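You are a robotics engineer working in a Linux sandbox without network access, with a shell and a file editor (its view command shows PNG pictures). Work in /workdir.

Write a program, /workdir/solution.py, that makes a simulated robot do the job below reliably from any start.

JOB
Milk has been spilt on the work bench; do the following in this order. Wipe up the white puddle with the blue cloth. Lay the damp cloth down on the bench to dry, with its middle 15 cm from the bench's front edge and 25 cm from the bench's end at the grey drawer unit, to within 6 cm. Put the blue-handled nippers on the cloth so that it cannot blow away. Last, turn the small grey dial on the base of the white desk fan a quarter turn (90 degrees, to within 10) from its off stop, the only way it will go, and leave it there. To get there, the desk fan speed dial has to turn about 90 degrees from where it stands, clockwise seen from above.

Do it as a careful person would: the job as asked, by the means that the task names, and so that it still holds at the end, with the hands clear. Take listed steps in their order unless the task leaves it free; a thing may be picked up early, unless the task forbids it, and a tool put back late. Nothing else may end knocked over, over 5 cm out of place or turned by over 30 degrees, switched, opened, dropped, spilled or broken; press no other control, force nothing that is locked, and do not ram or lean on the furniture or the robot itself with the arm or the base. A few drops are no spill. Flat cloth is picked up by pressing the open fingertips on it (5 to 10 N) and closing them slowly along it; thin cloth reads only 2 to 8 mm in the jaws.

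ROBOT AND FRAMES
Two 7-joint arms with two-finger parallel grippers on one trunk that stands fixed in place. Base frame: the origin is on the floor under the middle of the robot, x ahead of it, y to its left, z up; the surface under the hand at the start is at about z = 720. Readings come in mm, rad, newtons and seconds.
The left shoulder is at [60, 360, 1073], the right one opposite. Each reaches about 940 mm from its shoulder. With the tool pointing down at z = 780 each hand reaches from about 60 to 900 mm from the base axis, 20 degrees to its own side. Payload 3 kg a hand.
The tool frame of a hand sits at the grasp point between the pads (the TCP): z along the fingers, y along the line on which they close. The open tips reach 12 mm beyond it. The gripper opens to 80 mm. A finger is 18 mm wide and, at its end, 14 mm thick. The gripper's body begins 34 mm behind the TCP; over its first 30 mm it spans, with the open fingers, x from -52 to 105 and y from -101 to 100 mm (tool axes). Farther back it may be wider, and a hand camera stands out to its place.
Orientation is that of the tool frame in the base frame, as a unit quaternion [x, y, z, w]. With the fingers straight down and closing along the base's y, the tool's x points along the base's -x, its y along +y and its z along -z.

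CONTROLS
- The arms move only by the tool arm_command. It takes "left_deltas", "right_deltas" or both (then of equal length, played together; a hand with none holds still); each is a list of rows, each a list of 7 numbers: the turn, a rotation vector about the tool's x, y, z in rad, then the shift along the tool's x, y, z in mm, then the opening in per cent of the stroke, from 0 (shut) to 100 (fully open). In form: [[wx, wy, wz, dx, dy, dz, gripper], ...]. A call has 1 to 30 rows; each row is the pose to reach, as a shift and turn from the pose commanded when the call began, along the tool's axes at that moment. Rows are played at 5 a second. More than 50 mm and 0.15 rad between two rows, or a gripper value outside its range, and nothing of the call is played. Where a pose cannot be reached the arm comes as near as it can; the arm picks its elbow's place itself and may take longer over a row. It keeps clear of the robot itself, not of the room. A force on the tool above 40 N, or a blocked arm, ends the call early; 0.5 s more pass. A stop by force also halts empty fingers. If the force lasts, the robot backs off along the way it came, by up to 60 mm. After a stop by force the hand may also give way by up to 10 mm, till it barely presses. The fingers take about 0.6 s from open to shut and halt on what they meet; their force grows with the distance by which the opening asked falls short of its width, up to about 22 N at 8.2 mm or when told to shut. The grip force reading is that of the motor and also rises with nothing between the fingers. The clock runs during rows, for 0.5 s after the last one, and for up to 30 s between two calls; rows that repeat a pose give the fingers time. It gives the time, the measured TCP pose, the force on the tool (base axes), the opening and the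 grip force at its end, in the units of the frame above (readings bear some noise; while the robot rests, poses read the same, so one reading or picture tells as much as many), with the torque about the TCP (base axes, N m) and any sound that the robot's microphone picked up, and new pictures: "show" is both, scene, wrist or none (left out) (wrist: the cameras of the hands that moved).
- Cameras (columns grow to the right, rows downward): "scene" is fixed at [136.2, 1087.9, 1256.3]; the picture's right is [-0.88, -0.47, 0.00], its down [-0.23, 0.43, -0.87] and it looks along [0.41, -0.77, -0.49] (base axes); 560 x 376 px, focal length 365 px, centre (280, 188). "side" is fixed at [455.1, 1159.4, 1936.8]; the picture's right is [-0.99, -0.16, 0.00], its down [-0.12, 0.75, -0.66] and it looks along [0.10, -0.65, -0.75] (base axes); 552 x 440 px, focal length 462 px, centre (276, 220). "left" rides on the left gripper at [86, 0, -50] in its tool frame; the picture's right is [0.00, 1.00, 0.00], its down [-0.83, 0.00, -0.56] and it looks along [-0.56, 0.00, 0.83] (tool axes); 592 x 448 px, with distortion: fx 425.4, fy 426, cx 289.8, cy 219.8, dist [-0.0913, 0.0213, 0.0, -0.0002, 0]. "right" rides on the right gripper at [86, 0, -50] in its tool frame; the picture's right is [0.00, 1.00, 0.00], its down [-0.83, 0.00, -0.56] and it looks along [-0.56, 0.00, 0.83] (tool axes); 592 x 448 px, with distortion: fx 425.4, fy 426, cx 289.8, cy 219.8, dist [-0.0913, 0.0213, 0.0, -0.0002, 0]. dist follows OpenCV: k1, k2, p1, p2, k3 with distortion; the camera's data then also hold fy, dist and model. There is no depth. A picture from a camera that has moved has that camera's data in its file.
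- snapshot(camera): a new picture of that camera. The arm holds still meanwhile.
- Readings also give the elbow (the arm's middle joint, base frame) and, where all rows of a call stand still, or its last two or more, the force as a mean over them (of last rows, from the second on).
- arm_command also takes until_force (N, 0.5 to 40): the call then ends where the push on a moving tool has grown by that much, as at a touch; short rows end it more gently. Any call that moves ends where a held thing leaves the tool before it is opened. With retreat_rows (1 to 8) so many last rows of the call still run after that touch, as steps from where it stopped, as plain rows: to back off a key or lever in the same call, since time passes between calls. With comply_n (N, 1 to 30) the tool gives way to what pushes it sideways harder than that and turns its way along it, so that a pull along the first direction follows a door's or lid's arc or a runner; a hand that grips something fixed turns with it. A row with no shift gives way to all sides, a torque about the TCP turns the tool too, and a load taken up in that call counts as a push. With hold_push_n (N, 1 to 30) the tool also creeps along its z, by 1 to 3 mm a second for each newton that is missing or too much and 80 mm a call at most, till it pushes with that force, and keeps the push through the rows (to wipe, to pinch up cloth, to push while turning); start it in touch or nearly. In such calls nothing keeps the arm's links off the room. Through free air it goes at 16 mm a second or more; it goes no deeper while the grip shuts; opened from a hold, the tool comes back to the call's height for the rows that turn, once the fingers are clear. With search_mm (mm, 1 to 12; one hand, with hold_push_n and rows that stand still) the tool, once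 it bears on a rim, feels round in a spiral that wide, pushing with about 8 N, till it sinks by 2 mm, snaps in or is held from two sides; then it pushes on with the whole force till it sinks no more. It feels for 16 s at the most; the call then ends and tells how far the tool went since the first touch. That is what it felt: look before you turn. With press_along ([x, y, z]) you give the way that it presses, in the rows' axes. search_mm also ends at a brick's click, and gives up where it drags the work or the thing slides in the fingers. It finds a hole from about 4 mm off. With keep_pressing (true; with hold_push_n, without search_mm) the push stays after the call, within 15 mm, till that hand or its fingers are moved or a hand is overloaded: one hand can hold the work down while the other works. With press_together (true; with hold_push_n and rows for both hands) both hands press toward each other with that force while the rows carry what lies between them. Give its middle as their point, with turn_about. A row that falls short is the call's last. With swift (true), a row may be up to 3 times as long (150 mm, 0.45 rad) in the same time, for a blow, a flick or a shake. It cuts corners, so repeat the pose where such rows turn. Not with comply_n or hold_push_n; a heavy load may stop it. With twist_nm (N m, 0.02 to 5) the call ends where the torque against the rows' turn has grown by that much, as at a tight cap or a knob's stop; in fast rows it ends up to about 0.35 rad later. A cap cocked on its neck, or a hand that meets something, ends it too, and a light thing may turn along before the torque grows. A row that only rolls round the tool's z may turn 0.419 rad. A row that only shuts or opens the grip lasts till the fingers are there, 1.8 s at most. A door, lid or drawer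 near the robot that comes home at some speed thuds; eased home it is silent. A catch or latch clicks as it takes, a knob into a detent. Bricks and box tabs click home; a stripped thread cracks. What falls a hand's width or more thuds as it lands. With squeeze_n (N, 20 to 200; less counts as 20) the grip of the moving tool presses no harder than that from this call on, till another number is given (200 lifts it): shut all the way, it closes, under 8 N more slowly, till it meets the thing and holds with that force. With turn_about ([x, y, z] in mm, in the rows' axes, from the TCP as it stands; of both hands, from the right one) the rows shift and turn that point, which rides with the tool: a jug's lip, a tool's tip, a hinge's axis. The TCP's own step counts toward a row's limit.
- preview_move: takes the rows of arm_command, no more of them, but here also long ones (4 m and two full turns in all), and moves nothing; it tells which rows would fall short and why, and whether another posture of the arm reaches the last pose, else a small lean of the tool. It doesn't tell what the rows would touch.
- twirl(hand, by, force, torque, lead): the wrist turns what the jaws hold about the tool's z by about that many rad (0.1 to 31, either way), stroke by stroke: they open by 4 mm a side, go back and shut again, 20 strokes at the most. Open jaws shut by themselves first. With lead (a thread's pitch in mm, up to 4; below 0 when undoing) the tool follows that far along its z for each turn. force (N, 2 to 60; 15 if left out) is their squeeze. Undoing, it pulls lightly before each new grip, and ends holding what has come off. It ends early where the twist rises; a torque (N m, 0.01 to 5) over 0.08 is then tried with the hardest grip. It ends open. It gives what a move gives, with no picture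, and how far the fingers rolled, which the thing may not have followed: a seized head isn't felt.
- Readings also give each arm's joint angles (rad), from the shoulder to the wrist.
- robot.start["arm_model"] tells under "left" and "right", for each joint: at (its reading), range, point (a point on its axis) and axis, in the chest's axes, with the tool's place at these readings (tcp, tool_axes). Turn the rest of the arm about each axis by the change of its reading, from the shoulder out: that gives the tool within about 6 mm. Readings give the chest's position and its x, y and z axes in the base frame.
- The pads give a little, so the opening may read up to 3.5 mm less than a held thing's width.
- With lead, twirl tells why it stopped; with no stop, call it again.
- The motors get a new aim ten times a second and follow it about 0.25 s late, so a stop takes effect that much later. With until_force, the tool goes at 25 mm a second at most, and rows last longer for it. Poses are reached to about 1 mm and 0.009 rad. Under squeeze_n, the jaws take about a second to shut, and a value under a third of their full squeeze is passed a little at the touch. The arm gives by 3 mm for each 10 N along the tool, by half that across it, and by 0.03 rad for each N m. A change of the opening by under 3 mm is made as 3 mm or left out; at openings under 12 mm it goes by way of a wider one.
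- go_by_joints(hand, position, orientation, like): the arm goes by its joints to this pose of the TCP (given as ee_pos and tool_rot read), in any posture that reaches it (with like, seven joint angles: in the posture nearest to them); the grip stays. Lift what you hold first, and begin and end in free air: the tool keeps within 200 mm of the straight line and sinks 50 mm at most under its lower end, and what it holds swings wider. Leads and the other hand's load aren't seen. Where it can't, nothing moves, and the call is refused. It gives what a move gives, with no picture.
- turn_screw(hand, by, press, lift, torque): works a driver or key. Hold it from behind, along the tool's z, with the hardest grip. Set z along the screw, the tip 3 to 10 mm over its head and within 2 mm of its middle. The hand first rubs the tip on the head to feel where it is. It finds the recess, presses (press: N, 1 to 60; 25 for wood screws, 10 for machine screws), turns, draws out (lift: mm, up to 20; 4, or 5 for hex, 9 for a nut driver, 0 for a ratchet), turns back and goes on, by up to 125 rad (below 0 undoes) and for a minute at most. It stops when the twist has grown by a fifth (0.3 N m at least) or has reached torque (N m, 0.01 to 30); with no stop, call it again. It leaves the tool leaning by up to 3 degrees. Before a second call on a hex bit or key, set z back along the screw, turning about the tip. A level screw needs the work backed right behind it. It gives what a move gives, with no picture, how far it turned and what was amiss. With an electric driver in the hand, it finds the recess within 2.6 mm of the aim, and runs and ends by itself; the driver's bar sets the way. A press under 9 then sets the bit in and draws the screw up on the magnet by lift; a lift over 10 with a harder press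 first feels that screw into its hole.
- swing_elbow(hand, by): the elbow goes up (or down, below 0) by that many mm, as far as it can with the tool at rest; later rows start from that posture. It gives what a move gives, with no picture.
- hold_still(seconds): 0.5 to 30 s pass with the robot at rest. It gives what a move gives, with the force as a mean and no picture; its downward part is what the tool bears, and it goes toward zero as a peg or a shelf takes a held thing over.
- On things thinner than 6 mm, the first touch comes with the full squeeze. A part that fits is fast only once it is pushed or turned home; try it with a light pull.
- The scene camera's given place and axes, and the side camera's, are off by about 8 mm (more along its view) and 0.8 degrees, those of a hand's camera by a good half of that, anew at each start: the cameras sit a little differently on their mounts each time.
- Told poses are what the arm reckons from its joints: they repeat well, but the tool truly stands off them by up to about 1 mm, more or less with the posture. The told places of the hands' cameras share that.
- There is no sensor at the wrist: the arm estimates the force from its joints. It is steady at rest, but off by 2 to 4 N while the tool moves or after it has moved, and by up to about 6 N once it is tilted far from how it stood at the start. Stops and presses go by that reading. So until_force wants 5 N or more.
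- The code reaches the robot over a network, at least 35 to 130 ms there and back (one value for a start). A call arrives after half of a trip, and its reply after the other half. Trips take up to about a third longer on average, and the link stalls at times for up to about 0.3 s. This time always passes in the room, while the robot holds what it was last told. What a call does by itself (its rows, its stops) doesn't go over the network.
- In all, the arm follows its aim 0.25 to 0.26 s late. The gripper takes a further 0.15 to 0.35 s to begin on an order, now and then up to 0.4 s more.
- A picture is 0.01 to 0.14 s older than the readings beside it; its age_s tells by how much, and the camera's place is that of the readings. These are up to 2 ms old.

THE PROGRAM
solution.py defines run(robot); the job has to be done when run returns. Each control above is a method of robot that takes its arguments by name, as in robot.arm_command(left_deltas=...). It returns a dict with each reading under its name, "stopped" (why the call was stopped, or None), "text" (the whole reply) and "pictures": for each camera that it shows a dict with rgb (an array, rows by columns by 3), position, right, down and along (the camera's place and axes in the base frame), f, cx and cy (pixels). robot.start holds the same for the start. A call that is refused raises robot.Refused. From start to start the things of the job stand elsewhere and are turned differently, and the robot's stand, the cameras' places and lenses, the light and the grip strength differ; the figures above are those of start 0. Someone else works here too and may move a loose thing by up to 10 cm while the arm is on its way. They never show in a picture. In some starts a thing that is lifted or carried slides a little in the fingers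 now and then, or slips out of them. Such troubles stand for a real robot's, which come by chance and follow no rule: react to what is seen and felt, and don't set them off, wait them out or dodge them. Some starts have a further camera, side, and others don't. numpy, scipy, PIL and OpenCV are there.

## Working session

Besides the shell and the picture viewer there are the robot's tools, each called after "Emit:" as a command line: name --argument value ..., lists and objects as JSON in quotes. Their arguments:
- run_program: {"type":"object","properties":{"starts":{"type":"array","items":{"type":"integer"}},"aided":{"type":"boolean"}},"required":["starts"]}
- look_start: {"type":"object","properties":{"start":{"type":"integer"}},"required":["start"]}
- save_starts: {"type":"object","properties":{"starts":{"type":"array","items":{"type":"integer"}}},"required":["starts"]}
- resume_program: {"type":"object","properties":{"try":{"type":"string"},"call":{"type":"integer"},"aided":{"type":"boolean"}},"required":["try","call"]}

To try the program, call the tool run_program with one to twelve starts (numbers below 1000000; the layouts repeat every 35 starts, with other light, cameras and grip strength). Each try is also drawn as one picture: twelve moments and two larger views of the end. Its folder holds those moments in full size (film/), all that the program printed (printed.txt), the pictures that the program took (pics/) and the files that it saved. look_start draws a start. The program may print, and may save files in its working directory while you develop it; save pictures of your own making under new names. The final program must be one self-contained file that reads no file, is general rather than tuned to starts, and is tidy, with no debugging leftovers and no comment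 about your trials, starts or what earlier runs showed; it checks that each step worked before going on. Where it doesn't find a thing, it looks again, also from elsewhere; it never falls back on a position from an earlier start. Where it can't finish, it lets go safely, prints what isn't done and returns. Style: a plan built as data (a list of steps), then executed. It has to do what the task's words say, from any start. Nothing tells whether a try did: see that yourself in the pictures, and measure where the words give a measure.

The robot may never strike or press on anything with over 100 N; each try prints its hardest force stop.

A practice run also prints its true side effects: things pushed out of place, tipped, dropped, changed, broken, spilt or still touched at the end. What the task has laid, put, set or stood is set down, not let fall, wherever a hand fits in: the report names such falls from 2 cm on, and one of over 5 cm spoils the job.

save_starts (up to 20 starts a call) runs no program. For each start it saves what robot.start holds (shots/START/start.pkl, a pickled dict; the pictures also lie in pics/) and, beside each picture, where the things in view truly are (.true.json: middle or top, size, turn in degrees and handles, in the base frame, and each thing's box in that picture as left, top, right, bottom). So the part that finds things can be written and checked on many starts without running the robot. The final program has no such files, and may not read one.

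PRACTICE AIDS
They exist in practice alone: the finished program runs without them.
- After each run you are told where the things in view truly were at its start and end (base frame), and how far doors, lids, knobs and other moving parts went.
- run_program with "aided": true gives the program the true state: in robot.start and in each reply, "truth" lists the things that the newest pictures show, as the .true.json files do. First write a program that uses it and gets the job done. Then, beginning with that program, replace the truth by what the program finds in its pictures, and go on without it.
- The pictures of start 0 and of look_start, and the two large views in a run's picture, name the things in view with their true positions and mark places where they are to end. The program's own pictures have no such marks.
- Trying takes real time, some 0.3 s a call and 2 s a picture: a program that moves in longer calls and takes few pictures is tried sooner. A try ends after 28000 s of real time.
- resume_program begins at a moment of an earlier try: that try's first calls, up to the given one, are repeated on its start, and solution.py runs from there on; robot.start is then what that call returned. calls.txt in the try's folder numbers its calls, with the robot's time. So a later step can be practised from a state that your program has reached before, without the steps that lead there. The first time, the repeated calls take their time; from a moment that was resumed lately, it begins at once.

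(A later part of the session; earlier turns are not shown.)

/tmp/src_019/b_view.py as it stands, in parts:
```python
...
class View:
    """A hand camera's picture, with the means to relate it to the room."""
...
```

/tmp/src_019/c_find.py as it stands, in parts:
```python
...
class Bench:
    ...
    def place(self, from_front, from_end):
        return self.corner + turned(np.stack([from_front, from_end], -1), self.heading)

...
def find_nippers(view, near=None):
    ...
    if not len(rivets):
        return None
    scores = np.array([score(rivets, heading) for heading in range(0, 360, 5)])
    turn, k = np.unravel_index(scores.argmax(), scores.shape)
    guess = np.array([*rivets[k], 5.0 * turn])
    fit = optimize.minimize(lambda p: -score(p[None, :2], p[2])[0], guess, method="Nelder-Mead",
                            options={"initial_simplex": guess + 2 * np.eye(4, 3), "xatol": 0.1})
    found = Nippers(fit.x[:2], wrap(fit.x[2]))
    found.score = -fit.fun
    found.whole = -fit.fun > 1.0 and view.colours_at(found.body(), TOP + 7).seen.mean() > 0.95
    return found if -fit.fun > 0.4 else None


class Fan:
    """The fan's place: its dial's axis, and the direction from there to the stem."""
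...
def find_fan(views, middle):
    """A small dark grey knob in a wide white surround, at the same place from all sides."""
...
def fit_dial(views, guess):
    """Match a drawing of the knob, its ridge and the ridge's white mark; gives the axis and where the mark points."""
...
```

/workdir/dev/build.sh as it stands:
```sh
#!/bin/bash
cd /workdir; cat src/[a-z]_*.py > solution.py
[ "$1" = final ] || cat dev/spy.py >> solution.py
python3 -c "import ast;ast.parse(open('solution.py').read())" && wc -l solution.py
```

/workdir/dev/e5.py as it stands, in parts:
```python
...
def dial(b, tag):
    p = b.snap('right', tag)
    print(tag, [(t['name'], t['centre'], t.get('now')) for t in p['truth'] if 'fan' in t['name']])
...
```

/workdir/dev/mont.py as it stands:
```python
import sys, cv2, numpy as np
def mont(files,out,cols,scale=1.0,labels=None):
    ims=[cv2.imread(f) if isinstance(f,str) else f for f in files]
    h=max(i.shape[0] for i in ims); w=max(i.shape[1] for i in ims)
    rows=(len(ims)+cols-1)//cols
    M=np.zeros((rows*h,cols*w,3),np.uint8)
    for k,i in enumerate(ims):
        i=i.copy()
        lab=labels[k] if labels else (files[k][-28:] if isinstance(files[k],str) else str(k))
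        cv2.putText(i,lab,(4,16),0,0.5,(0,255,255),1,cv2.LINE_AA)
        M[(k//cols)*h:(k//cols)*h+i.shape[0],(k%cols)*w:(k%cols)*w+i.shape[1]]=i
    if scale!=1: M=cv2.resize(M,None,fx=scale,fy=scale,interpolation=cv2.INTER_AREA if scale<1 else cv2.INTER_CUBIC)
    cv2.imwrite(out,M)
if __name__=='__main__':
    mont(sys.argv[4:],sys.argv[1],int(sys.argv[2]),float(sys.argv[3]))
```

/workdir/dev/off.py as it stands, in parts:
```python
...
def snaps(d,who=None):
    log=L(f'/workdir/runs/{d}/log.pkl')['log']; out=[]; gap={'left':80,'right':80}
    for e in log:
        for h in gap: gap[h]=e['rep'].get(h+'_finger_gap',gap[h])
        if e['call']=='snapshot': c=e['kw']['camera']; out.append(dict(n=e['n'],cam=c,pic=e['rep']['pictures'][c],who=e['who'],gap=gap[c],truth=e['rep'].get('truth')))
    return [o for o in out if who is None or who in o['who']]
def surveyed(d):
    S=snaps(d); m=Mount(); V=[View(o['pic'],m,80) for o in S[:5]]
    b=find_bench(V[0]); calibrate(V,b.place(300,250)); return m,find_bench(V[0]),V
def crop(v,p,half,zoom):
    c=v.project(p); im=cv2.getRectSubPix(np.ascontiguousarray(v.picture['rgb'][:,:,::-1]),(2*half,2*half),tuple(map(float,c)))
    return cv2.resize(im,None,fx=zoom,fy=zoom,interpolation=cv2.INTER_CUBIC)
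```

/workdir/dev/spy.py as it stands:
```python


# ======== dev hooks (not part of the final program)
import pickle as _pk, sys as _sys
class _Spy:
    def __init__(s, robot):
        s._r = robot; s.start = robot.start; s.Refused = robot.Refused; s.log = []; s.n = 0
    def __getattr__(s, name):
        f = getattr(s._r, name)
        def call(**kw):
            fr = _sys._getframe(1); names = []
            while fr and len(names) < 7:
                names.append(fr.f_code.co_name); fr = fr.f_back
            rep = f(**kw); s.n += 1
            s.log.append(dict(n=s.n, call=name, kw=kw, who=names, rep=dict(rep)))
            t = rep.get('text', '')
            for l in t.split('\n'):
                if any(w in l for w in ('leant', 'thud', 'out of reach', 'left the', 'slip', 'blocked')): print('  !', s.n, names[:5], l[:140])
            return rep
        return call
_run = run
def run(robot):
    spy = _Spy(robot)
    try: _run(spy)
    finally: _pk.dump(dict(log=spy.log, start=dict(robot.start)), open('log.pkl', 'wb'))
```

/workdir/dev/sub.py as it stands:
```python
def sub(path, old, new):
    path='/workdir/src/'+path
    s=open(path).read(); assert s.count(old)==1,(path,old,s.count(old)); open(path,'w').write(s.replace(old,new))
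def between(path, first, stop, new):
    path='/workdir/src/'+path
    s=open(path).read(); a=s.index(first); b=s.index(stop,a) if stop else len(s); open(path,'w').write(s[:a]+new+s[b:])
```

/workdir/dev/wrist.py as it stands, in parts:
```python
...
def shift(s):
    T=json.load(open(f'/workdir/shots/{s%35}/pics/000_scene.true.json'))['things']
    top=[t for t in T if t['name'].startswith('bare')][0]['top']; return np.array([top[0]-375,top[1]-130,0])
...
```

View /tmp/a.png

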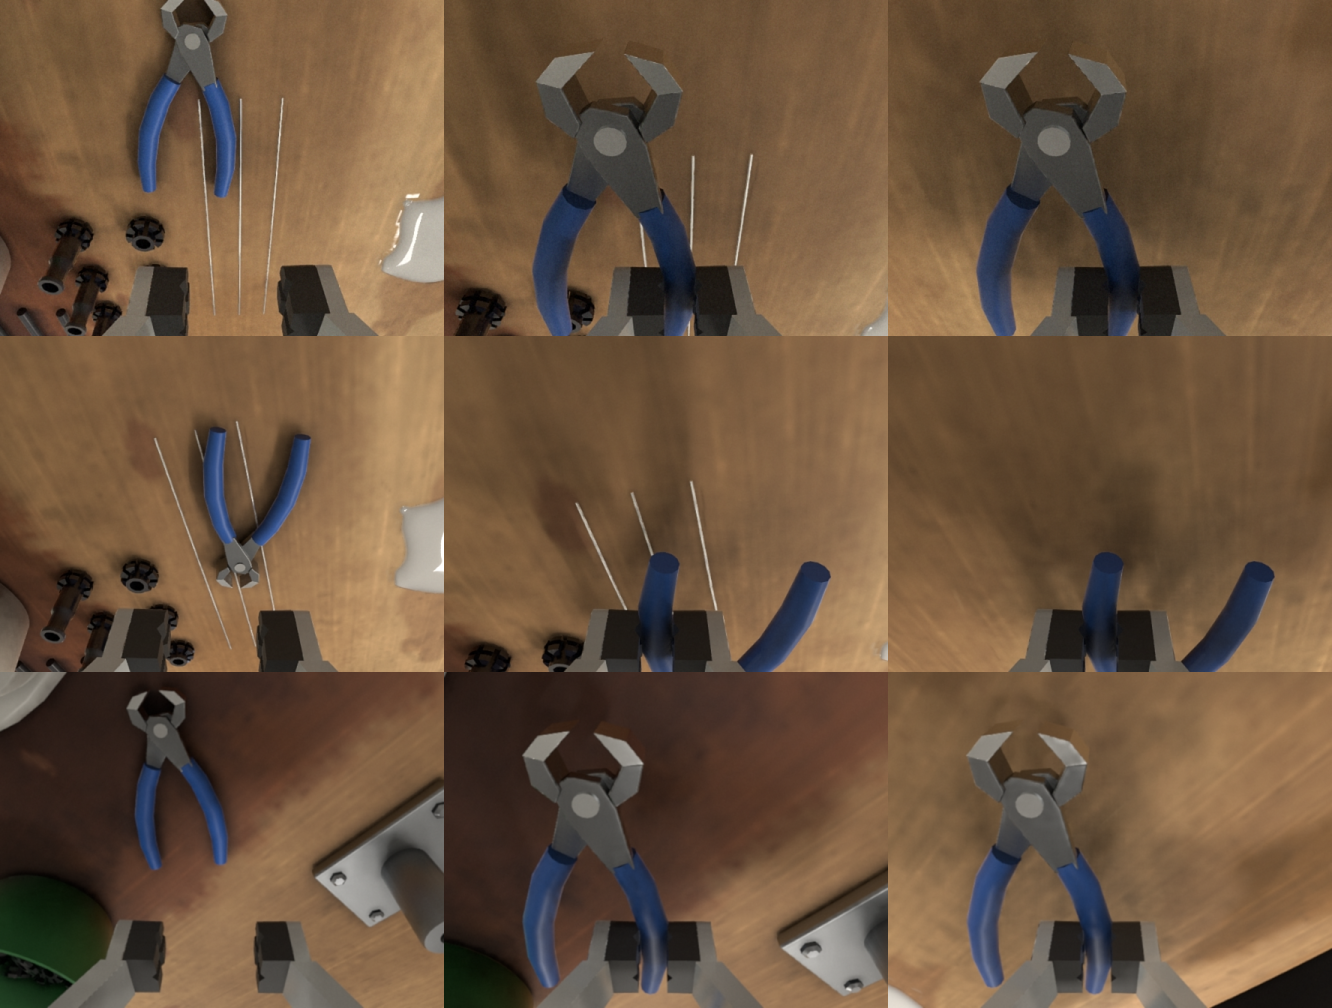

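```bash
cd /workdir && cat > /tmp/e.py <<'E'
exec(open('/workdir/dev/sub.py').read())
sub('c_find.py','    found.score = -fit.fun\n','')
E
python3 /tmp/e.py; dev/build.sh final; python3 -m pyflakes solution.py 2>&1 | head; awk 'length>120{print FILENAME": "FNR": "length}' solution.py; python3 - <<'E'
import re,ast
s=open('/workdir/solution.py').read(); t=ast.parse(s)
names=set()
for n in ast.walk(t):
    if isinstance(n,(ast.FunctionDef,ast.ClassDef)): names.add(n.name)
    if isinstance(n,ast.Name) and isinstance(n.ctx,ast.Store): names.add(n.id)
    if isinstance(n,ast.Attribute) and isinstance(n.ctx,ast.Store): names.add(n.attr)
print([n for n in names if len(re.findall(r'\b'+n+r'\b',s))<2])
E
dev/build.sh
```

```text
1201 solution.py
python3.13: No module named pyflakes
solution.py: 355: 121
solution.py: 429: 124
solution.py: 454: 125
solution.py: 561: 123
solution.py: 562: 122
solution.py: 755: 121
solution.py: 853: 121
['run']
1226 solution.py
```

Emit:
run_program --starts '[141,142,143,145,146,151,153,157,159,160,161,163]'

```text
start 141: the program ran to its end; ended at 239 s after 133 calls; force stops 0; side effects: none; picture: runs/021_start141/film.png
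truly, at the start (base frame, mm): microfibre cloth middle [553.0, 248.0, 723.0], its own corners [[453.0, 351.0, 725.0], [448.0, 154.0, 723.0], [646.0, 148.0, 723.0], [652.0, 345.0, 724.0]], 100% lying open; bare front of the bench top [375.0, 130.0, 720.0], turned -90.0 degrees; blue end nippers middle [565.0, -101.0, 725.0], turned 91.0 degrees; desk fan speed dial middle [835.0, -300.0, 767.0], turned to 0.0 degrees (shut 0.0, open 120.0); desk fan vanes middle [863.0, -300.0, 985.0], turned to 0.0 degrees (shut 0.0, open 180.0); spare end of the long tie wire middle [527.0, -96.0, 720.0], turned to 0.0 degrees (shut -130.0, open 130.0); handle of the blue end nippers middle [584.0, -100.0, 725.0], turned to 15.0 degrees (shut 0.0, open 15.0); single runner middle [650.0, 70.0, 742.0], turned -90.0 degrees; single notch middle [605.0, 70.0, 726.0], turned -90.0 degrees; spare end of the long tie wire middle [525.0, 71.0, 720.0], turned to 0.0 degrees (shut -130.0, open 130.0); spare end of the long tie wire middle [527.0, -61.0, 720.0], turned -89.0 degrees; spare end of the long tie wire middle [525.0, 54.0, 720.0], turned to -0.0 degrees (shut -130.0, open 130.0); green tub middle [720.0, -140.0, 753.0], turned -90.0 degrees; single runner middle [650.0, 25.0, 742.0], turned -70.0 degrees; single notch middle [605.0, 25.0, 726.0], turned -75.0 degrees; single notch middle [605.0, -20.0, 726.0], turned -60.0 degrees
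truly, at the end (base frame, mm): microfibre cloth middle [399.0, -195.0, 723.0], its own corners [[296.0, -96.0, 725.0], [299.0, -293.0, 723.0], [495.0, -292.0, 723.0], [494.0, -95.0, 724.0]], 100% lying open; bare front of the bench top [375.0, 130.0, 720.0], turned -90.0 degrees; blue end nippers middle [389.0, -190.0, 730.0], turned 91.0 degrees; desk fan speed dial middle [834.0, -299.0, 767.0], turned to 90.0 degrees (shut 0.0, open 120.0)
truly, parts that move: desk fan speed dial turns from 0 (shut) to 120 (open) degrees: 0 at the start, 0 to 90 on the way, 90 at the end; desk fan vanes turns from 0 (shut) to 180 (open) degrees: 0 at the start, 0 to 30073.4 on the way, 30073.4 at the end; spare end of the long tie wire turns from -130 (shut) to 130 (open) degrees: 0 at the start, 0 to 0 on the way, 0 at the end; handle of the blue end nippers turns from 0 (shut) to 15 (open) degrees: 15 at the start, 15 to 15 on the way, 15 at the end; spare end of the long tie wire turns from -130 (shut) to 130 (open) degrees: 0 at the start, 0 to 0 on the way, 0 at the end; spare end of the long tie wire turns from -130 (shut) to 130 (open) degrees: -0 at the start, -0 to -0 on the way, -0 at the end; spare end of the long tie wire turns from -130 (shut) to 130 (open) degrees: 0 at the start, 0 to 0 on the way, 0 at the end; spare end of the long tie wire turns from -130 (shut) to 130 (open) degrees: 0 at the start, 0 to 0 on the way, 0 at the end
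The dial stands at 0 degrees.
The dial stands at 92 degrees.
All done.

start 142: the program ran to its end; ended at 273 s after 154 calls; force stops 0; side effects: none; picture: runs/021_start142/film.png
truly, at the start (base frame, mm): microfibre cloth middle [502.0, 198.0, 723.0], its own corners [[403.0, 302.0, 725.0], [398.0, 105.0, 723.0], [596.0, 98.0, 723.0], [602.0, 295.0, 724.0]], 100% lying open; bare front of the bench top [325.0, 80.0, 720.0], turned -90.0 degrees; blue end nippers middle [480.0, -262.0, 725.0], turned -86.0 degrees; desk fan speed dial middle [785.0, -350.0, 767.0], turned to 0.0 degrees (shut 0.0, open 120.0); single runner middle [600.0, 20.0, 742.0], turned -90.0 degrees; single notch middle [555.0, 20.0, 726.0], turned -90.0 degrees; desk fan vanes middle [813.0, -350.0, 985.0], turned to 0.0 degrees (shut 0.0, open 180.0); spare end of the long tie wire middle [495.0, 21.0, 720.0], turned to 0.0 degrees (shut -130.0, open 130.0); spare end of the long tie wire middle [475.0, 21.0, 720.0], turned to 0.0 degrees (shut -130.0, open 130.0); spare end of the long tie wire middle [515.0, 4.0, 720.0], turned to -0.0 degrees (shut -130.0, open 130.0); spare end of the long tie wire middle [495.0, 4.0, 720.0], turned to -0.0 degrees (shut -130.0, open 130.0); handle of the blue end nippers middle [461.0, -266.0, 725.0], turned to 15.0 degrees (shut 0.0, open 15.0); single runner middle [600.0, -25.0, 742.0], turned -70.0 degrees; spare end of the long tie wire middle [475.0, 4.0, 720.0], turned to -0.0 degrees (shut -130.0, open 130.0); spare end of the long tie wire middle [516.0, -14.0, 720.0], turned 91.0 degrees; single notch middle [555.0, -25.0, 726.0], turned -75.0 degrees
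truly, at the end (base frame, mm): microfibre cloth middle [352.0, -249.0, 723.0], its own corners [[250.0, -148.0, 725.0], [251.0, -346.0, 723.0], [447.0, -347.0, 723.0], [448.0, -149.0, 724.0]], 100% lying open; bare front of the bench top [325.0, 80.0, 720.0], turned -90.0 degrees; blue end nippers middle [361.0, -249.0, 730.0], turned -102.0 degrees; desk fan speed dial middle [785.0, -350.0, 767.0], turned to 90.2 degrees (shut 0.0, open 120.0); umbrella handle middle [637.0, 591.0, 732.0], turned -177.0 degrees; handle of the blue end nippers middle [341.0, -246.0, 730.0], turned to 15.0 degrees (shut 0.0, open 15.0)
truly, parts that move: desk fan speed dial turns from 0 (shut) to 120 (open) degrees: 0 at the start, 0 to 90.2 on the way, 90.2 at the end; desk fan vanes turns from 0 (shut) to 180 (open) degrees: 0 at the start, 0 to 30023.6 on the way, 30023.6 at the end; spare end of the long tie wire turns from -130 (shut) to 130 (open) degrees: 0 at the start, 0 to 0 on the way, 0 at the end; spare end of the long tie wire turns from -130 (shut) to 130 (open) degrees: 0 at the start, 0 to 0 on the way, 0 at the end; spare end of the long tie wire turns from -130 (shut) to 130 (open) degrees: -0 at the start, -0 to -0 on the way, -0 at the end; spare end of the long tie wire turns from -130 (shut) to 130 (open) degrees: -0 at the start, -0 to -0 on the way, -0 at the end; handle of the blue end nippers turns from 0 (shut) to 15 (open) degrees: 15 at the start, 15 to 15 on the way, 15 at the end; spare end of the long tie wire turns from -130 (shut) to 130 (open) degrees: -0 at the start, -0 to -0 on the way, -0 at the end
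The dial stands at 0 degrees.
The dial stands at 92 degrees.
All done.

start 143: the program ran to its end; ended at 259 s after 150 calls; force stops 0; side effects: none; picture: runs/021_start143/film.png
truly, at the start (base frame, mm): microfibre cloth middle [552.0, 248.0, 723.0], its own corners [[453.0, 352.0, 725.0], [448.0, 155.0, 723.0], [646.0, 148.0, 723.0], [652.0, 345.0, 724.0]], 100% lying open; bare front of the bench top [375.0, 130.0, 720.0], turned -90.0 degrees; blue end nippers middle [413.0, -256.0, 725.0], turned -165.0 degrees; desk fan speed dial middle [835.0, -300.0, 767.0], turned to 0.0 degrees (shut 0.0, open 120.0); spare end of the long tie wire middle [525.0, 71.0, 720.0], turned to 0.0 degrees (shut -130.0, open 130.0); spare end of the long tie wire middle [565.0, 71.0, 720.0], turned to 0.0 degrees (shut -130.0, open 130.0); single notch middle [605.0, 70.0, 726.0], turned -90.0 degrees; spare end of the long tie wire middle [525.0, 54.0, 720.0], turned to -0.0 degrees (shut -130.0, open 130.0); single runner middle [650.0, 70.0, 742.0], turned -90.0 degrees; spare end of the long tie wire middle [546.0, 36.0, 720.0], turned 91.0 degrees; single notch middle [605.0, 25.0, 726.0], turned -75.0 degrees; single runner middle [650.0, 25.0, 742.0], turned -70.0 degrees; single notch middle [605.0, -20.0, 726.0], turned -60.0 degrees; single runner middle [650.0, -20.0, 742.0], turned -50.0 degrees; spare end of the long tie wire middle [547.0, -61.0, 720.0], turned -89.0 degrees; spare end of the long tie wire middle [567.0, -61.0, 720.0], turned -89.0 degrees
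truly, at the end (base frame, mm): microfibre cloth middle [400.0, -197.0, 723.0], its own corners [[297.0, -97.0, 725.0], [299.0, -294.0, 723.0], [495.0, -295.0, 723.0], [496.0, -98.0, 724.0]], 100% lying open; bare front of the bench top [375.0, 130.0, 720.0], turned -90.0 degrees; blue end nippers middle [402.0, -204.0, 730.0], turned -166.0 degrees; desk fan speed dial middle [834.0, -299.0, 767.0], turned to 90.0 degrees (shut 0.0, open 120.0)
truly, parts that move: desk fan speed dial turns from 0 (shut) to 120 (open) degrees: 0 at the start, 0 to 90 on the way, 90 at the end; spare end of the long tie wire turns from -130 (shut) to 130 (open) degrees: 0 at the start, 0 to 0 on the way, 0 at the end; spare end of the long tie wire turns from -130 (shut) to 130 (open) degrees: 0 at the start, 0 to 0 on the way, 0 at the end; spare end of the long tie wire turns from -130 (shut) to 130 (open) degrees: -0 at the start, -0 to -0 on the way, -0 at the end; handle of the blue end nippers turns from 0 (shut) to 15 (open) degrees: 15 at the start, 15 to 15 on the way, 15 at the end; desk fan vanes turns from 0 (shut) to 180 (open) degrees: 0 at the start, 0 to 29163.6 on the way, 29163.6 at the end; spare end of the long tie wire turns from -130 (shut) to 130 (open) degrees: 0 at the start, 0 to 0 on the way, 0 at the end; spare end of the long tie wire turns from -130 (shut) to 130 (open) degrees: 0 at the start, 0 to 0 on the way, 0 at the end
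The dial stands at 0 degrees.
The dial stands at 93 degrees.
All done.

start 145: the program ran to its end; ended at 256 s after 148 calls; force stops 0; side effects: none; picture: runs/021_start145/film.png
truly, at the start (base frame, mm): microfibre cloth middle [553.0, 248.0, 723.0], its own corners [[453.0, 351.0, 725.0], [448.0, 154.0, 723.0], [646.0, 148.0, 723.0], [652.0, 345.0, 724.0]], 100% lying open; bare front of the bench top [375.0, 130.0, 720.0], turned -90.0 degrees; blue end nippers middle [490.0, -274.0, 725.0], turned -130.0 degrees; desk fan speed dial middle [835.0, -300.0, 767.0], turned to 0.0 degrees (shut 0.0, open 120.0); desk fan vanes middle [863.0, -300.0, 985.0], turned to 0.0 degrees (shut 0.0, open 180.0); single runner middle [650.0, 70.0, 742.0], turned -90.0 degrees; single notch middle [605.0, 70.0, 726.0], turned -90.0 degrees; single runner middle [650.0, 25.0, 742.0], turned -70.0 degrees; single notch middle [605.0, 25.0, 726.0], turned -75.0 degrees; single runner middle [650.0, -20.0, 742.0], turned -50.0 degrees; handle of the blue end nippers middle [474.0, -263.0, 725.0], turned to 15.0 degrees (shut 0.0, open 15.0); parts scale tare button middle [834.0, 165.0, 739.0], slid to -0.0 (shut 0.0, open 2.0); white tub middle [750.0, -10.0, 753.0], turned -90.0 degrees; shaft with a handle middle [688.0, 350.0, 728.0], turned -177.0 degrees; single notch middle [605.0, -20.0, 726.0], turned -60.0 degrees; umbrella shaft middle [723.0, 350.0, 724.0], turned 0.0 degrees
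truly, at the end (base frame, mm): microfibre cloth middle [399.0, -202.0, 723.0], its own corners [[298.0, -101.0, 725.0], [298.0, -298.0, 723.0], [493.0, -301.0, 723.0], [496.0, -104.0, 724.0]], 100% lying open; bare front of the bench top [375.0, 130.0, 720.0], turned -90.0 degrees; blue end nippers middle [405.0, -207.0, 730.0], turned -131.0 degrees; desk fan speed dial middle [835.0, -300.0, 767.0], turned to 90.0 degrees (shut 0.0, open 120.0)
truly, parts that move: desk fan speed dial turns from 0 (shut) to 120 (open) degrees: 0 at the start, 0 to 90 on the way, 90 at the end; desk fan vanes turns from 0 (shut) to 180 (open) degrees: 0 at the start, 0 to 29819.9 on the way, 29819.9 at the end; handle of the blue end nippers turns from 0 (shut) to 15 (open) degrees: 15 at the start, 15 to 15 on the way, 15 at the end; parts scale tare button slides from 0 (shut) to 2 (open) mm: -0 at the start, -0 to -0 on the way, -0 at the end; spare end of the long tie wire turns from -130 (shut) to 130 (open) degrees: 0 at the start, 0 to 0 on the way, 0 at the end; spare end of the long tie wire turns from -130 (shut) to 130 (open) degrees: 0 at the start, 0 to 0 on the way, 0 at the end; spare end of the long tie wire turns from -130 (shut) to 130 (open) degrees: 0 at the start, 0 to 0 on the way, 0 at the end; spare end of the long tie wire turns from -130 (shut) to 130 (open) degrees: 0 at the start, 0 to 0 on the way, 0 at the end
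The dial stands at 0 degrees.
The dial stands at 91 degrees.
All done.

start 146: the program ran to its end; ended at 262 s after 149 calls; force stops 0; side effects: none; picture: runs/021_start146/film.png
truly, at the start (base frame, mm): microfibre cloth middle [502.0, 248.0, 723.0], its own corners [[403.0, 352.0, 725.0], [398.0, 155.0, 723.0], [596.0, 148.0, 723.0], [602.0, 345.0, 724.0]], 100% lying open; bare front of the bench top [325.0, 130.0, 720.0], turned -90.0 degrees; blue end nippers middle [356.0, -253.0, 725.0], turned 135.0 degrees; desk fan speed dial middle [785.0, -300.0, 767.0], turned to 0.0 degrees (shut 0.0, open 120.0); desk fan vanes middle [813.0, -300.0, 985.0], turned to 0.0 degrees (shut 0.0, open 180.0); single runner middle [600.0, 70.0, 742.0], turned -90.0 degrees; single notch middle [555.0, 70.0, 726.0], turned -90.0 degrees; single runner middle [600.0, 25.0, 742.0], turned -70.0 degrees; desk fan middle [855.0, -300.0, 919.0], turned -90.0 degrees; spare end of the long tie wire middle [515.0, 71.0, 720.0], turned to 0.0 degrees (shut -130.0, open 130.0); single notch middle [555.0, 25.0, 726.0], turned -75.0 degrees; spare end of the long tie wire middle [515.0, 54.0, 720.0], turned to -0.0 degrees (shut -130.0, open 130.0); spare end of the long tie wire middle [516.0, 36.0, 720.0], turned 91.0 degrees; single runner middle [600.0, -20.0, 742.0], turned -50.0 degrees; green tub middle [670.0, -140.0, 753.0], turned -90.0 degrees; white tub middle [700.0, -10.0, 753.0], turned -90.0 degrees
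truly, at the end (base frame, mm): microfibre cloth middle [344.0, -200.0, 723.0], its own corners [[243.0, -99.0, 725.0], [242.0, -296.0, 723.0], [438.0, -299.0, 723.0], [441.0, -101.0, 724.0]], 100% lying open; bare front of the bench top [325.0, 130.0, 720.0], turned -90.0 degrees; blue end nippers middle [340.0, -206.0, 730.0], turned 137.0 degrees; desk fan speed dial middle [785.0, -300.0, 767.0], turned to 90.4 degrees (shut 0.0, open 120.0); hand brush middle [560.0, -870.0, 929.0], turned -90.0 degrees
truly, parts that move: desk fan speed dial turns from 0 (shut) to 120 (open) degrees: 0 at the start, 0 to 90.4 on the way, 90.4 at the end; desk fan vanes turns from 0 (shut) to 180 (open) degrees: 0 at the start, 0 to 28961.4 on the way, 28961.4 at the end; spare end of the long tie wire turns from -130 (shut) to 130 (open) degrees: 0 at the start, 0 to 0 on the way, 0 at the end; spare end of the long tie wire turns from -130 (shut) to 130 (open) degrees: -0 at the start, -0 to -0 on the way, -0 at the end; handle of the blue end nippers turns from 0 (shut) to 15 (open) degrees: 15 at the start, 15 to 15 on the way, 15 at the end; spare end of the long tie wire turns from -130 (shut) to 130 (open) degrees: 0 at the start, 0 to 0 on the way, 0 at the end; spare end of the long tie wire turns from -130 (shut) to 130 (open) degrees: 0 at the start, 0 to 0 on the way, 0 at the end; spare end of the long tie wire turns from -130 (shut) to 130 (open) degrees: 0 at the start, 0 to 0 on the way, 0 at the end
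The dial stands at 0 degrees.
The dial stands at 92 degrees.
All done.

start 151: the program ran to its end; ended at 260 s after 150 calls; force stops 0; side effects: none; picture: runs/021_start151/film.png
truly, at the start (base frame, mm): microfibre cloth middle [552.0, 198.0, 723.0], its own corners [[453.0, 302.0, 725.0], [448.0, 105.0, 723.0], [646.0, 98.0, 723.0], [652.0, 295.0, 724.0]], 100% lying open; bare front of the bench top [375.0, 80.0, 720.0], turned -90.0 degrees; blue end nippers middle [435.0, -195.0, 725.0], turned -177.0 degrees; desk fan speed dial middle [835.0, -350.0, 767.0], turned to 0.0 degrees (shut 0.0, open 120.0); desk fan vanes middle [863.0, -350.0, 985.0], turned to 0.0 degrees (shut 0.0, open 180.0); single notch middle [605.0, 20.0, 726.0], turned -90.0 degrees; spare end of the long tie wire middle [527.0, -111.0, 720.0], turned -89.0 degrees; single notch middle [605.0, -25.0, 726.0], turned -75.0 degrees; spare end of the long tie wire middle [527.0, -129.0, 720.0], turned to 0.0 degrees (shut -130.0, open 130.0); handle of the blue end nippers middle [433.0, -175.0, 725.0], turned to 15.0 degrees (shut 0.0, open 15.0); single notch middle [605.0, -70.0, 726.0], turned -60.0 degrees; single runner middle [650.0, 20.0, 742.0], turned -90.0 degrees; spare end of the long tie wire middle [547.0, -129.0, 720.0], turned to 0.0 degrees (shut -130.0, open 130.0); spare end of the long tie wire middle [567.0, -111.0, 720.0], turned -89.0 degrees; single runner middle [650.0, -25.0, 742.0], turned -70.0 degrees; single runner middle [650.0, -70.0, 742.0], turned -50.0 degrees
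truly, at the end (base frame, mm): microfibre cloth middle [399.0, -249.0, 723.0], its own corners [[297.0, -149.0, 725.0], [299.0, -347.0, 723.0], [494.0, -347.0, 723.0], [495.0, -149.0, 724.0]], 100% lying open; bare front of the bench top [375.0, 80.0, 720.0], turned -90.0 degrees; blue end nippers middle [401.0, -253.0, 730.0], turned -175.0 degrees; desk fan speed dial middle [835.0, -350.0, 767.0], turned to 90.0 degrees (shut 0.0, open 120.0)
truly, parts that move: desk fan speed dial turns from 0 (shut) to 120 (open) degrees: 0 at the start, 0 to 90 on the way, 90 at the end; desk fan vanes turns from 0 (shut) to 180 (open) degrees: 0 at the start, 0 to 27799.1 on the way, 27799.1 at the end; spare end of the long tie wire turns from -130 (shut) to 130 (open) degrees: 0 at the start, 0 to 0 on the way, 0 at the end; handle of the blue end nippers turns from 0 (shut) to 15 (open) degrees: 15 at the start, 15 to 15 on the way, 15 at the end; spare end of the long tie wire turns from -130 (shut) to 130 (open) degrees: 0 at the start, 0 to 0 on the way, 0 at the end; parts scale tare button slides from 0 (shut) to 2 (open) mm: -0 at the start, -0 to -0 on the way, -0 at the end; spare end of the long tie wire turns from -130 (shut) to 130 (open) degrees: 0 at the start, 0 to 0 on the way, 0 at the end; spare end of the long tie wire turns from -130 (shut) to 130 (open) degrees: 0 at the start, 0 to 0 on the way, 0 at the end
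The dial stands at 0 degrees.
The dial stands at 92 degrees.
All done.

start 153: the program ran to its end; ended at 274 s after 151 calls; force stops 0; side effects: none; picture: runs/021_start153/film.png
truly, at the start (base frame, mm): microfibre cloth middle [553.0, 198.0, 723.0], its own corners [[453.0, 301.0, 725.0], [448.0, 104.0, 723.0], [646.0, 98.0, 723.0], [652.0, 295.0, 724.0]], 100% lying open; bare front of the bench top [375.0, 80.0, 720.0], turned -90.0 degrees; blue end nippers middle [480.0, -400.0, 725.0], turned 87.0 degrees; desk fan speed dial middle [835.0, -350.0, 767.0], turned to 0.0 degrees (shut 0.0, open 120.0); spare end of the long tie wire middle [525.0, 21.0, 720.0], turned to 0.0 degrees (shut -130.0, open 130.0); spare end of the long tie wire middle [546.0, -14.0, 720.0], turned 91.0 degrees; spare end of the long tie wire middle [566.0, -14.0, 720.0], turned 91.0 degrees; single notch middle [605.0, 20.0, 726.0], turned -90.0 degrees; single notch middle [605.0, -25.0, 726.0], turned -75.0 degrees; single runner middle [650.0, 20.0, 742.0], turned -90.0 degrees; single runner middle [650.0, -25.0, 742.0], turned -70.0 degrees; single notch middle [605.0, -70.0, 726.0], turned -60.0 degrees; spare end of the long tie wire middle [527.0, -111.0, 720.0], turned -89.0 degrees; spare end of the long tie wire middle [547.0, -111.0, 720.0], turned -89.0 degrees; single runner middle [650.0, -70.0, 742.0], turned -50.0 degrees; spare end of the long tie wire middle [567.0, -111.0, 720.0], turned -89.0 degrees
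truly, at the end (base frame, mm): microfibre cloth middle [399.0, -251.0, 723.0], its own corners [[297.0, -150.0, 725.0], [298.0, -348.0, 723.0], [494.0, -349.0, 723.0], [495.0, -152.0, 724.0]], 100% lying open; bare front of the bench top [375.0, 80.0, 720.0], turned -90.0 degrees; blue end nippers middle [392.0, -249.0, 730.0], turned 88.0 degrees; desk fan speed dial middle [834.0, -352.0, 767.0], turned to 90.8 degrees (shut 0.0, open 120.0); handle of the blue end nippers middle [412.0, -249.0, 730.0], turned to 15.0 degrees (shut 0.0, open 15.0)
truly, parts that move: desk fan speed dial turns from 0 (shut) to 120 (open) degrees: 0 at the start, 0 to 90.8 on the way, 90.8 at the end; spare end of the long tie wire turns from -130 (shut) to 130 (open) degrees: 0 at the start, 0 to 0 on the way, 0 at the end; handle of the blue end nippers turns from 0 (shut) to 15 (open) degrees: 15 at the start, 15 to 15 on the way, 15 at the end; spare end of the long tie wire turns from -130 (shut) to 130 (open) degrees: 0 at the start, 0 to 0 on the way, 0 at the end; spare end of the long tie wire turns from -130 (shut) to 130 (open) degrees: 0 at the start, 0 to 0 on the way, 0 at the end; spare end of the long tie wire turns from -130 (shut) to 130 (open) degrees: 0 at the start, 0 to 0 on the way, 0 at the end; spare end of the long tie wire turns from -130 (shut) to 130 (open) degrees: 0 at the start, 0 to 0 on the way, 0 at the end; spare end of the long tie wire turns from -130 (shut) to 130 (open) degrees: 0 at the start, 0 to 0 on the way, 0 at the end
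The dial stands at 0 degrees.
The dial stands at 92 degrees.
All done.

start 157: the program ran to its end; ended at 276 s after 149 calls; force stops 0; side effects: none; picture: runs/021_start157/film.png
truly, at the start (base frame, mm): microfibre cloth middle [503.0, 198.0, 723.0], its own corners [[403.0, 301.0, 725.0], [398.0, 104.0, 723.0], [596.0, 98.0, 723.0], [602.0, 295.0, 724.0]], 100% lying open; bare front of the bench top [325.0, 80.0, 720.0], turned -90.0 degrees; blue end nippers middle [453.0, -395.0, 725.0], turned 139.0 degrees; desk fan speed dial middle [785.0, -350.0, 767.0], turned to 0.0 degrees (shut 0.0, open 120.0); single runner middle [600.0, 20.0, 742.0], turned -90.0 degrees; single runner middle [600.0, -25.0, 742.0], turned -70.0 degrees; single notch middle [555.0, 20.0, 726.0], turned -90.0 degrees; single notch middle [555.0, -25.0, 726.0], turned -75.0 degrees; spare end of the long tie wire middle [515.0, 21.0, 720.0], turned to 0.0 degrees (shut -130.0, open 130.0); spare end of the long tie wire middle [515.0, 4.0, 720.0], turned to -0.0 degrees (shut -130.0, open 130.0); single runner middle [600.0, -70.0, 742.0], turned -50.0 degrees; spare end of the long tie wire middle [495.0, 21.0, 720.0], turned to 0.0 degrees (shut -130.0, open 130.0); spare end of the long tie wire middle [495.0, 4.0, 720.0], turned to -0.0 degrees (shut -130.0, open 130.0); handle of the blue end nippers middle [465.0, -379.0, 725.0], turned to 15.0 degrees (shut 0.0, open 15.0); spare end of the long tie wire middle [496.0, -14.0, 720.0], turned 91.0 degrees; single notch middle [555.0, -70.0, 726.0], turned -60.0 degrees
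truly, at the end (base frame, mm): microfibre cloth middle [345.0, -251.0, 723.0], its own corners [[243.0, -150.0, 725.0], [244.0, -347.0, 723.0], [440.0, -349.0, 723.0], [442.0, -151.0, 724.0]], 100% lying open; bare front of the bench top [325.0, 80.0, 720.0], turned -90.0 degrees; blue end nippers middle [339.0, -257.0, 730.0], turned 142.0 degrees; desk fan speed dial middle [784.0, -353.0, 767.0], turned to 90.8 degrees (shut 0.0, open 120.0); umbrella handle middle [637.0, 590.0, 732.0], turned -177.0 degrees; handle of the blue end nippers middle [350.0, -241.0, 730.0], turned to 15.0 degrees (shut 0.0, open 15.0)
truly, parts that move: desk fan speed dial turns from 0 (shut) to 120 (open) degrees: 0 at the start, 0 to 90.8 on the way, 90.8 at the end; spare end of the long tie wire turns from -130 (shut) to 130 (open) degrees: 0 at the start, 0 to 0 on the way, 0 at the end; spare end of the long tie wire turns from -130 (shut) to 130 (open) degrees: -0 at the start, -0 to -0 on the way, -0 at the end; spare end of the long tie wire turns from -130 (shut) to 130 (open) degrees: 0 at the start, 0 to 0 on the way, 0 at the end; spare end of the long tie wire turns from -130 (shut) to 130 (open) degrees: -0 at the start, -0 to -0 on the way, -0 at the end; handle of the blue end nippers turns from 0 (shut) to 15 (open) degrees: 15 at the start, 15 to 15 on the way, 15 at the end; desk fan vanes turns from 0 (shut) to 180 (open) degrees: 0 at the start, 0 to 34321.4 on the way, 34321.4 at the end; spare end of the long tie wire turns from -130 (shut) to 130 (open) degrees: 0 at the start, 0 to 0 on the way, 0 at the end
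The dial stands at 0 degrees.
The dial stands at 91 degrees.
All done.

start 159: the program ran to its end; ended at 270 s after 149 calls; force stops 0; side effects: none; picture: runs/021_start159/film.png
truly, at the start (base frame, mm): microfibre cloth middle [503.0, 248.0, 723.0], its own corners [[403.0, 351.0, 725.0], [398.0, 154.0, 723.0], [596.0, 148.0, 723.0], [602.0, 345.0, 724.0]], 100% lying open; bare front of the bench top [325.0, 130.0, 720.0], turned -90.0 degrees; blue end nippers middle [486.0, -263.0, 725.0], turned -96.0 degrees; desk fan speed dial middle [785.0, -300.0, 767.0], turned to 0.0 degrees (shut 0.0, open 120.0); desk fan vanes middle [813.0, -300.0, 985.0], turned to 0.0 degrees (shut 0.0, open 180.0); single notch middle [555.0, 70.0, 726.0], turned -90.0 degrees; spare end of the long tie wire middle [495.0, 71.0, 720.0], turned to 0.0 degrees (shut -130.0, open 130.0); single runner middle [600.0, 70.0, 742.0], turned -90.0 degrees; spare end of the long tie wire middle [515.0, 71.0, 720.0], turned to 0.0 degrees (shut -130.0, open 130.0); spare end of the long tie wire middle [475.0, 71.0, 720.0], turned to 0.0 degrees (shut -130.0, open 130.0); spare end of the long tie wire middle [495.0, 54.0, 720.0], turned to -0.0 degrees (shut -130.0, open 130.0); spare end of the long tie wire middle [496.0, 36.0, 720.0], turned 91.0 degrees; spare end of the long tie wire middle [516.0, 36.0, 720.0], turned 91.0 degrees; spare end of the long tie wire middle [476.0, 36.0, 720.0], turned 91.0 degrees; single notch middle [555.0, 25.0, 726.0], turned -75.0 degrees; single runner middle [600.0, 25.0, 742.0], turned -70.0 degrees
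truly, at the end (base frame, mm): microfibre cloth middle [346.0, -201.0, 723.0], its own corners [[245.0, -99.0, 725.0], [244.0, -296.0, 723.0], [440.0, -300.0, 723.0], [444.0, -103.0, 724.0]], 100% lying open; bare front of the bench top [325.0, 130.0, 720.0], turned -90.0 degrees; blue end nippers middle [353.0, -203.0, 730.0], turned -100.0 degrees; desk fan speed dial middle [784.0, -301.0, 767.0], turned to 91.3 degrees (shut 0.0, open 120.0); hand brush middle [560.0, -870.0, 929.0], turned -90.0 degrees
truly, parts that move: desk fan speed dial turns from 0 (shut) to 120 (open) degrees: 0 at the start, 0 to 91.3 on the way, 91.3 at the end; desk fan vanes turns from 0 (shut) to 180 (open) degrees: 0 at the start, 0 to 31843.5 on the way, 31843.5 at the end; spare end of the long tie wire turns from -130 (shut) to 130 (open) degrees: 0 at the start, 0 to 0 on the way, 0 at the end; spare end of the long tie wire turns from -130 (shut) to 130 (open) degrees: 0 at the start, 0 to 0 on the way, 0 at the end; spare end of the long tie wire turns from -130 (shut) to 130 (open) degrees: 0 at the start, 0 to 0 on the way, 0 at the end; spare end of the long tie wire turns from -130 (shut) to 130 (open) degrees: -0 at the start, -0 to -0 on the way, -0 at the end; handle of the blue end nippers turns from 0 (shut) to 15 (open) degrees: 15 at the start, 15 to 15 on the way, 15 at the end; spare end of the long tie wire turns from -130 (shut) to 130 (open) degrees: 0 at the start, 0 to 0 on the way, 0 at the end
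The dial stands at 0 degrees.
The dial stands at 92 degrees.
All done.

start 160: the program ran to its end; ended at 240 s after 135 calls; force stops 0; side effects: none; picture: runs/021_start160/film.png
truly, at the start (base frame, mm): microfibre cloth middle [553.0, 298.0, 723.0], its own corners [[453.0, 401.0, 725.0], [448.0, 204.0, 723.0], [646.0, 198.0, 723.0], [652.0, 395.0, 724.0]], 100% lying open; bare front of the bench top [375.0, 180.0, 720.0], turned -90.0 degrees; blue end nippers middle [631.0, -200.0, 725.0], turned 168.0 degrees; desk fan speed dial middle [835.0, -250.0, 767.0], turned to 0.0 degrees (shut 0.0, open 120.0); desk fan vanes middle [863.0, -250.0, 985.0], turned to 0.0 degrees (shut 0.0, open 180.0); desk fan middle [905.0, -250.0, 919.0], turned -90.0 degrees; handle of the blue end nippers middle [634.0, -181.0, 725.0], turned to 15.0 degrees (shut 0.0, open 15.0); single notch middle [605.0, 120.0, 726.0], turned -90.0 degrees; spare end of the long tie wire middle [545.0, 104.0, 720.0], turned to -0.0 degrees (shut -130.0, open 130.0); single runner middle [650.0, 120.0, 742.0], turned -90.0 degrees; spare end of the long tie wire middle [565.0, 104.0, 720.0], turned to -0.0 degrees (shut -130.0, open 130.0); spare end of the long tie wire middle [546.0, 86.0, 720.0], turned 91.0 degrees; spare end of the long tie wire middle [566.0, 86.0, 720.0], turned 91.0 degrees; single notch middle [605.0, 75.0, 726.0], turned -75.0 degrees; single runner middle [650.0, 75.0, 742.0], turned -70.0 degrees; green tub middle [720.0, -90.0, 753.0], turned -90.0 degrees
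truly, at the end (base frame, mm): microfibre cloth middle [400.0, -144.0, 723.0], its own corners [[297.0, -44.0, 725.0], [299.0, -241.0, 723.0], [495.0, -242.0, 723.0], [496.0, -44.0, 724.0]], 100% lying open; bare front of the bench top [375.0, 180.0, 720.0], turned -90.0 degrees; blue end nippers middle [401.0, -151.0, 730.0], turned -180.0 degrees; desk fan speed dial middle [834.0, -250.0, 767.0], turned to 91.9 degrees (shut 0.0, open 120.0); hand brush middle [610.0, -820.0, 929.0], turned -90.0 degrees
truly, parts that move: desk fan speed dial turns from 0 (shut) to 120 (open) degrees: 0 at the start, 0 to 91.9 on the way, 91.9 at the end; desk fan vanes turns from 0 (shut) to 180 (open) degrees: 0 at the start, 0 to 31843.6 on the way, 31843.6 at the end; handle of the blue end nippers turns from 0 (shut) to 15 (open) degrees: 15 at the start, 15 to 15 on the way, 15 at the end; spare end of the long tie wire turns from -130 (shut) to 130 (open) degrees: -0 at the start, -0 to -0 on the way, -0 at the end; spare end of the long tie wire turns from -130 (shut) to 130 (open) degrees: -0 at the start, -0 to -0 on the way, -0 at the end; spare end of the long tie wire turns from -130 (shut) to 130 (open) degrees: 0 at the start, 0 to 0 on the way, 0 at the end; spare end of the long tie wire turns from -130 (shut) to 130 (open) degrees: 0 at the start, 0 to 0 on the way, 0 at the end; spare end of the long tie wire turns from -130 (shut) to 130 (open) degrees: 0 at the start, 0 to 0 on the way, 0 at the end
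The dial stands at 0 degrees.
The dial stands at 91 degrees.
All done.

start 161: the program ran to its end; ended at 259 s after 148 calls; force stops 0; side effects: none; picture: runs/021_start161/film.png
truly, at the start (base frame, mm): microfibre cloth middle [503.0, 248.0, 723.0], its own corners [[403.0, 351.0, 725.0], [398.0, 154.0, 723.0], [596.0, 148.0, 723.0], [602.0, 345.0, 724.0]], 100% lying open; bare front of the bench top [325.0, 130.0, 720.0], turned -90.0 degrees; blue end nippers middle [387.0, -119.0, 725.0], turned -5.0 degrees; desk fan speed dial middle [785.0, -300.0, 767.0], turned to 0.0 degrees (shut 0.0, open 120.0); single runner middle [600.0, 70.0, 742.0], turned -90.0 degrees; single runner middle [600.0, 25.0, 742.0], turned -70.0 degrees; single notch middle [555.0, 70.0, 726.0], turned -90.0 degrees; single notch middle [555.0, 25.0, 726.0], turned -75.0 degrees; desk fan vanes middle [813.0, -300.0, 985.0], turned to 0.0 degrees (shut 0.0, open 180.0); single runner middle [600.0, -20.0, 742.0], turned -50.0 degrees; white tub middle [700.0, -10.0, 753.0], turned -90.0 degrees; handle of the blue end nippers middle [387.0, -139.0, 725.0], turned to 15.0 degrees (shut 0.0, open 15.0); single notch middle [555.0, -20.0, 726.0], turned -60.0 degrees; parts scale tare button middle [784.0, 165.0, 739.0], slid to -0.0 (shut 0.0, open 2.0); spare end of the long tie wire middle [477.0, -96.0, 720.0], turned to 0.0 degrees (shut -130.0, open 130.0); spare end of the long tie wire middle [497.0, -96.0, 720.0], turned to 0.0 degrees (shut -130.0, open 130.0)
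truly, at the end (base frame, mm): microfibre cloth middle [347.0, -204.0, 723.0], its own corners [[245.0, -103.0, 725.0], [246.0, -301.0, 723.0], [441.0, -303.0, 723.0], [444.0, -106.0, 724.0]], 100% lying open; bare front of the bench top [325.0, 130.0, 720.0], turned -90.0 degrees; blue end nippers middle [351.0, -194.0, 730.0], turned -5.0 degrees; desk fan speed dial middle [784.0, -301.0, 767.0], turned to 91.2 degrees (shut 0.0, open 120.0); hand brush middle [560.0, -870.0, 929.0], turned -90.0 degrees; umbrella handle middle [637.0, 640.0, 732.0], turned -177.0 degrees
truly, parts that move: desk fan speed dial turns from 0 (shut) to 120 (open) degrees: 0 at the start, 0 to 91.2 on the way, 91.2 at the end; desk fan vanes turns from 0 (shut) to 180 (open) degrees: 0 at the start, 0 to 31235.7 on the way, 31235.7 at the end; handle of the blue end nippers turns from 0 (shut) to 15 (open) degrees: 15 at the start, 15 to 15 on the way, 15 at the end; parts scale tare button slides from 0 (shut) to 2 (open) mm: -0 at the start, -0 to -0 on the way, -0 at the end; spare end of the long tie wire turns from -130 (shut) to 130 (open) degrees: 0 at the start, 0 to 0 on the way, 0 at the end; spare end of the long tie wire turns from -130 (shut) to 130 (open) degrees: 0 at the start, 0 to 0 on the way, 0 at the end; spare end of the long tie wire turns from -130 (shut) to 130 (open) degrees: 0 at the start, 0 to 0 on the way, 0 at the end; spare end of the long tie wire turns from -130 (shut) to 130 (open) degrees: 0 at the start, 0 to 0 on the way, 0 at the end
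The dial stands at 0 degrees.
The dial stands at 93 degrees.
All done.

start 163: the program ran to its end; ended at 299 s after 163 calls; force stops 0; side effects: none; picture: runs/021_start163/film.png
truly, at the start (base frame, mm): microfibre cloth middle [553.0, 198.0, 723.0], its own corners [[453.0, 301.0, 725.0], [448.0, 104.0, 723.0], [646.0, 98.0, 723.0], [652.0, 295.0, 724.0]], 100% lying open; bare front of the bench top [375.0, 80.0, 720.0], turned -90.0 degrees; blue end nippers middle [537.0, -237.0, 725.0], turned -36.0 degrees; desk fan speed dial middle [835.0, -350.0, 767.0], turned to 0.0 degrees (shut 0.0, open 120.0); desk fan vanes middle [863.0, -350.0, 985.0], turned to 0.0 degrees (shut 0.0, open 180.0); handle of the blue end nippers middle [527.0, -254.0, 725.0], turned to 15.0 degrees (shut 0.0, open 15.0); green tub middle [720.0, -190.0, 753.0], turned -90.0 degrees; desk fan middle [905.0, -350.0, 919.0], turned -90.0 degrees; spare end of the long tie wire middle [567.0, -146.0, 720.0], turned to 0.0 degrees (shut -130.0, open 130.0); single notch middle [605.0, 20.0, 726.0], turned -90.0 degrees; single notch middle [605.0, -25.0, 726.0], turned -75.0 degrees; single runner middle [650.0, 20.0, 742.0], turned -90.0 degrees; single notch middle [605.0, -70.0, 726.0], turned -60.0 degrees; single runner middle [650.0, -70.0, 742.0], turned -50.0 degrees; single runner middle [650.0, -25.0, 742.0], turned -70.0 degrees
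truly, at the end (base frame, mm): microfibre cloth middle [396.0, -251.0, 723.0], its own corners [[294.0, -150.0, 725.0], [295.0, -347.0, 723.0], [491.0, -349.0, 723.0], [492.0, -151.0, 724.0]], 100% lying open; bare front of the bench top [375.0, 80.0, 720.0], turned -90.0 degrees; blue end nippers middle [396.0, -244.0, 730.0], turned -42.0 degrees; desk fan speed dial middle [834.0, -350.0, 767.0], turned to 80.5 degrees (shut 0.0, open 120.0); handle of the blue end nippers middle [385.0, -259.0, 730.0], turned to 15.0 degrees (shut 0.0, open 15.0)
truly, parts that move: desk fan speed dial turns from 0 (shut) to 120 (open) degrees: 0 at the start, 0 to 90.6 on the way, 80.5 at the end; desk fan vanes turns from 0 (shut) to 180 (open) degrees: 0 at the start, 0 to 58214.2 on the way, 58214.2 at the end; handle of the blue end nippers turns from 0 (shut) to 15 (open) degrees: 15 at the start, 15 to 15 on the way, 15 at the end; spare end of the long tie wire turns from -130 (shut) to 130 (open) degrees: 0 at the start, 0 to 0 on the way, 0 at the end; parts scale tare button slides from 0 (shut) to 2 (open) mm: -0 at the start, -0 to -0 on the way, -0 at the end; spare end of the long tie wire turns from -130 (shut) to 130 (open) degrees: 0 at the start, 0 to 0 on the way, 0 at the end; spare end of the long tie wire turns from -130 (shut) to 130 (open) degrees: 0 at the start, 0 to 0 on the way, 0 at the end; spare end of the long tie wire turns from -130 (shut) to 130 (open) degrees: 0 at the start, 0 to 0 on the way, 0 at the end
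The dial stands at 0 degrees.
The dial stands at 100 degrees.
The dial stands at 92 degrees.
All done.
```

```bash
cd /workdir && cat > /tmp/d.py <<'E'
exec(open('/workdir/dev/off.py').read())
rows=[]
for d in sys.argv[1:]:
    m,b,V=surveyed(d); fan=find_fan(V[1:],b.place(450,250)); S=snaps(d,'dial_is_turned'); out=[]; row=[]
    print(d,'fan',fan.dial.round(1),fan.heading,'mount',m.shift.round(1),np.degrees(m.tilt).round(2))
    for k in range(0,len(S),2):
        W=[View(o['pic'],m,80) for o in S[k:k+2]]
        p,mark=fit_dial(W,fan.dial); print('  ',p.round(1),round(mark,1),[ (lambda r:(r[0].round(1).tolist(),round(r[1],1)))(fit_dial([w],fan.dial)) for w in W])
        fan.dial=p
        row+=[crop(w,[*p,Fan.KNOB],30,4) for w in W]
    rows.append(np.hstack((row+[row[0]*0]*6)[:6]))
cv2.imwrite('/tmp/a.png',np.vstack(rows))
E
python3 /tmp/d.py 021_start163 021_start151 021_start153
```

```text
021_start163 fan [ 833.1 -351. ] 3.0 mount [-2.6 -6.9 -6.1] [-0.17  0.1  -0.21]
   [ 832.8 -350.8] 6.8 [([831.7, -352.5], np.float64(0.7)), ([832.7, -349.4], np.float64(0.0))]
   [ 832.6 -350.4] -93.3 [([833.5, -350.4], np.float64(-92.0)), ([831.4, -350.2], np.float64(-91.6))]
   [ 831.  -350.7] -85.3 [([835.7, -348.3], np.float64(-81.0)), ([831.1, -350.4], np.float64(-82.0))]
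021_start151 fan [ 835.6 -349.9] 3.0 mount [-1.8 -0.4 11.7] [ 0.36  0.07 -0.48]
   [ 835.1 -349. ] 0.0 [([835.2, -348.7], np.float64(0.3)), ([835.2, -349.2], np.float64(0.7))]
   [ 835.  -348.6] -92.3 [([835.3, -348.4], np.float64(-92.3)), ([834.9, -348.7], np.float64(-91.6))]
021_start153 fan [ 835.  -348.7] 2.0 mount [-4.3 -7.6 -0.8] [0.31 0.23 0.01]
   [ 835.2 -349.8] 1.0 [([835.5, -349.8], np.float64(1.5)), ([834.6, -349.7], np.float64(1.0))]
   [ 834.7 -350.5] -91.1 [([834.6, -350.5], np.float64(-91.5)), ([834.7, -350.5], np.float64(-90.3))]
```

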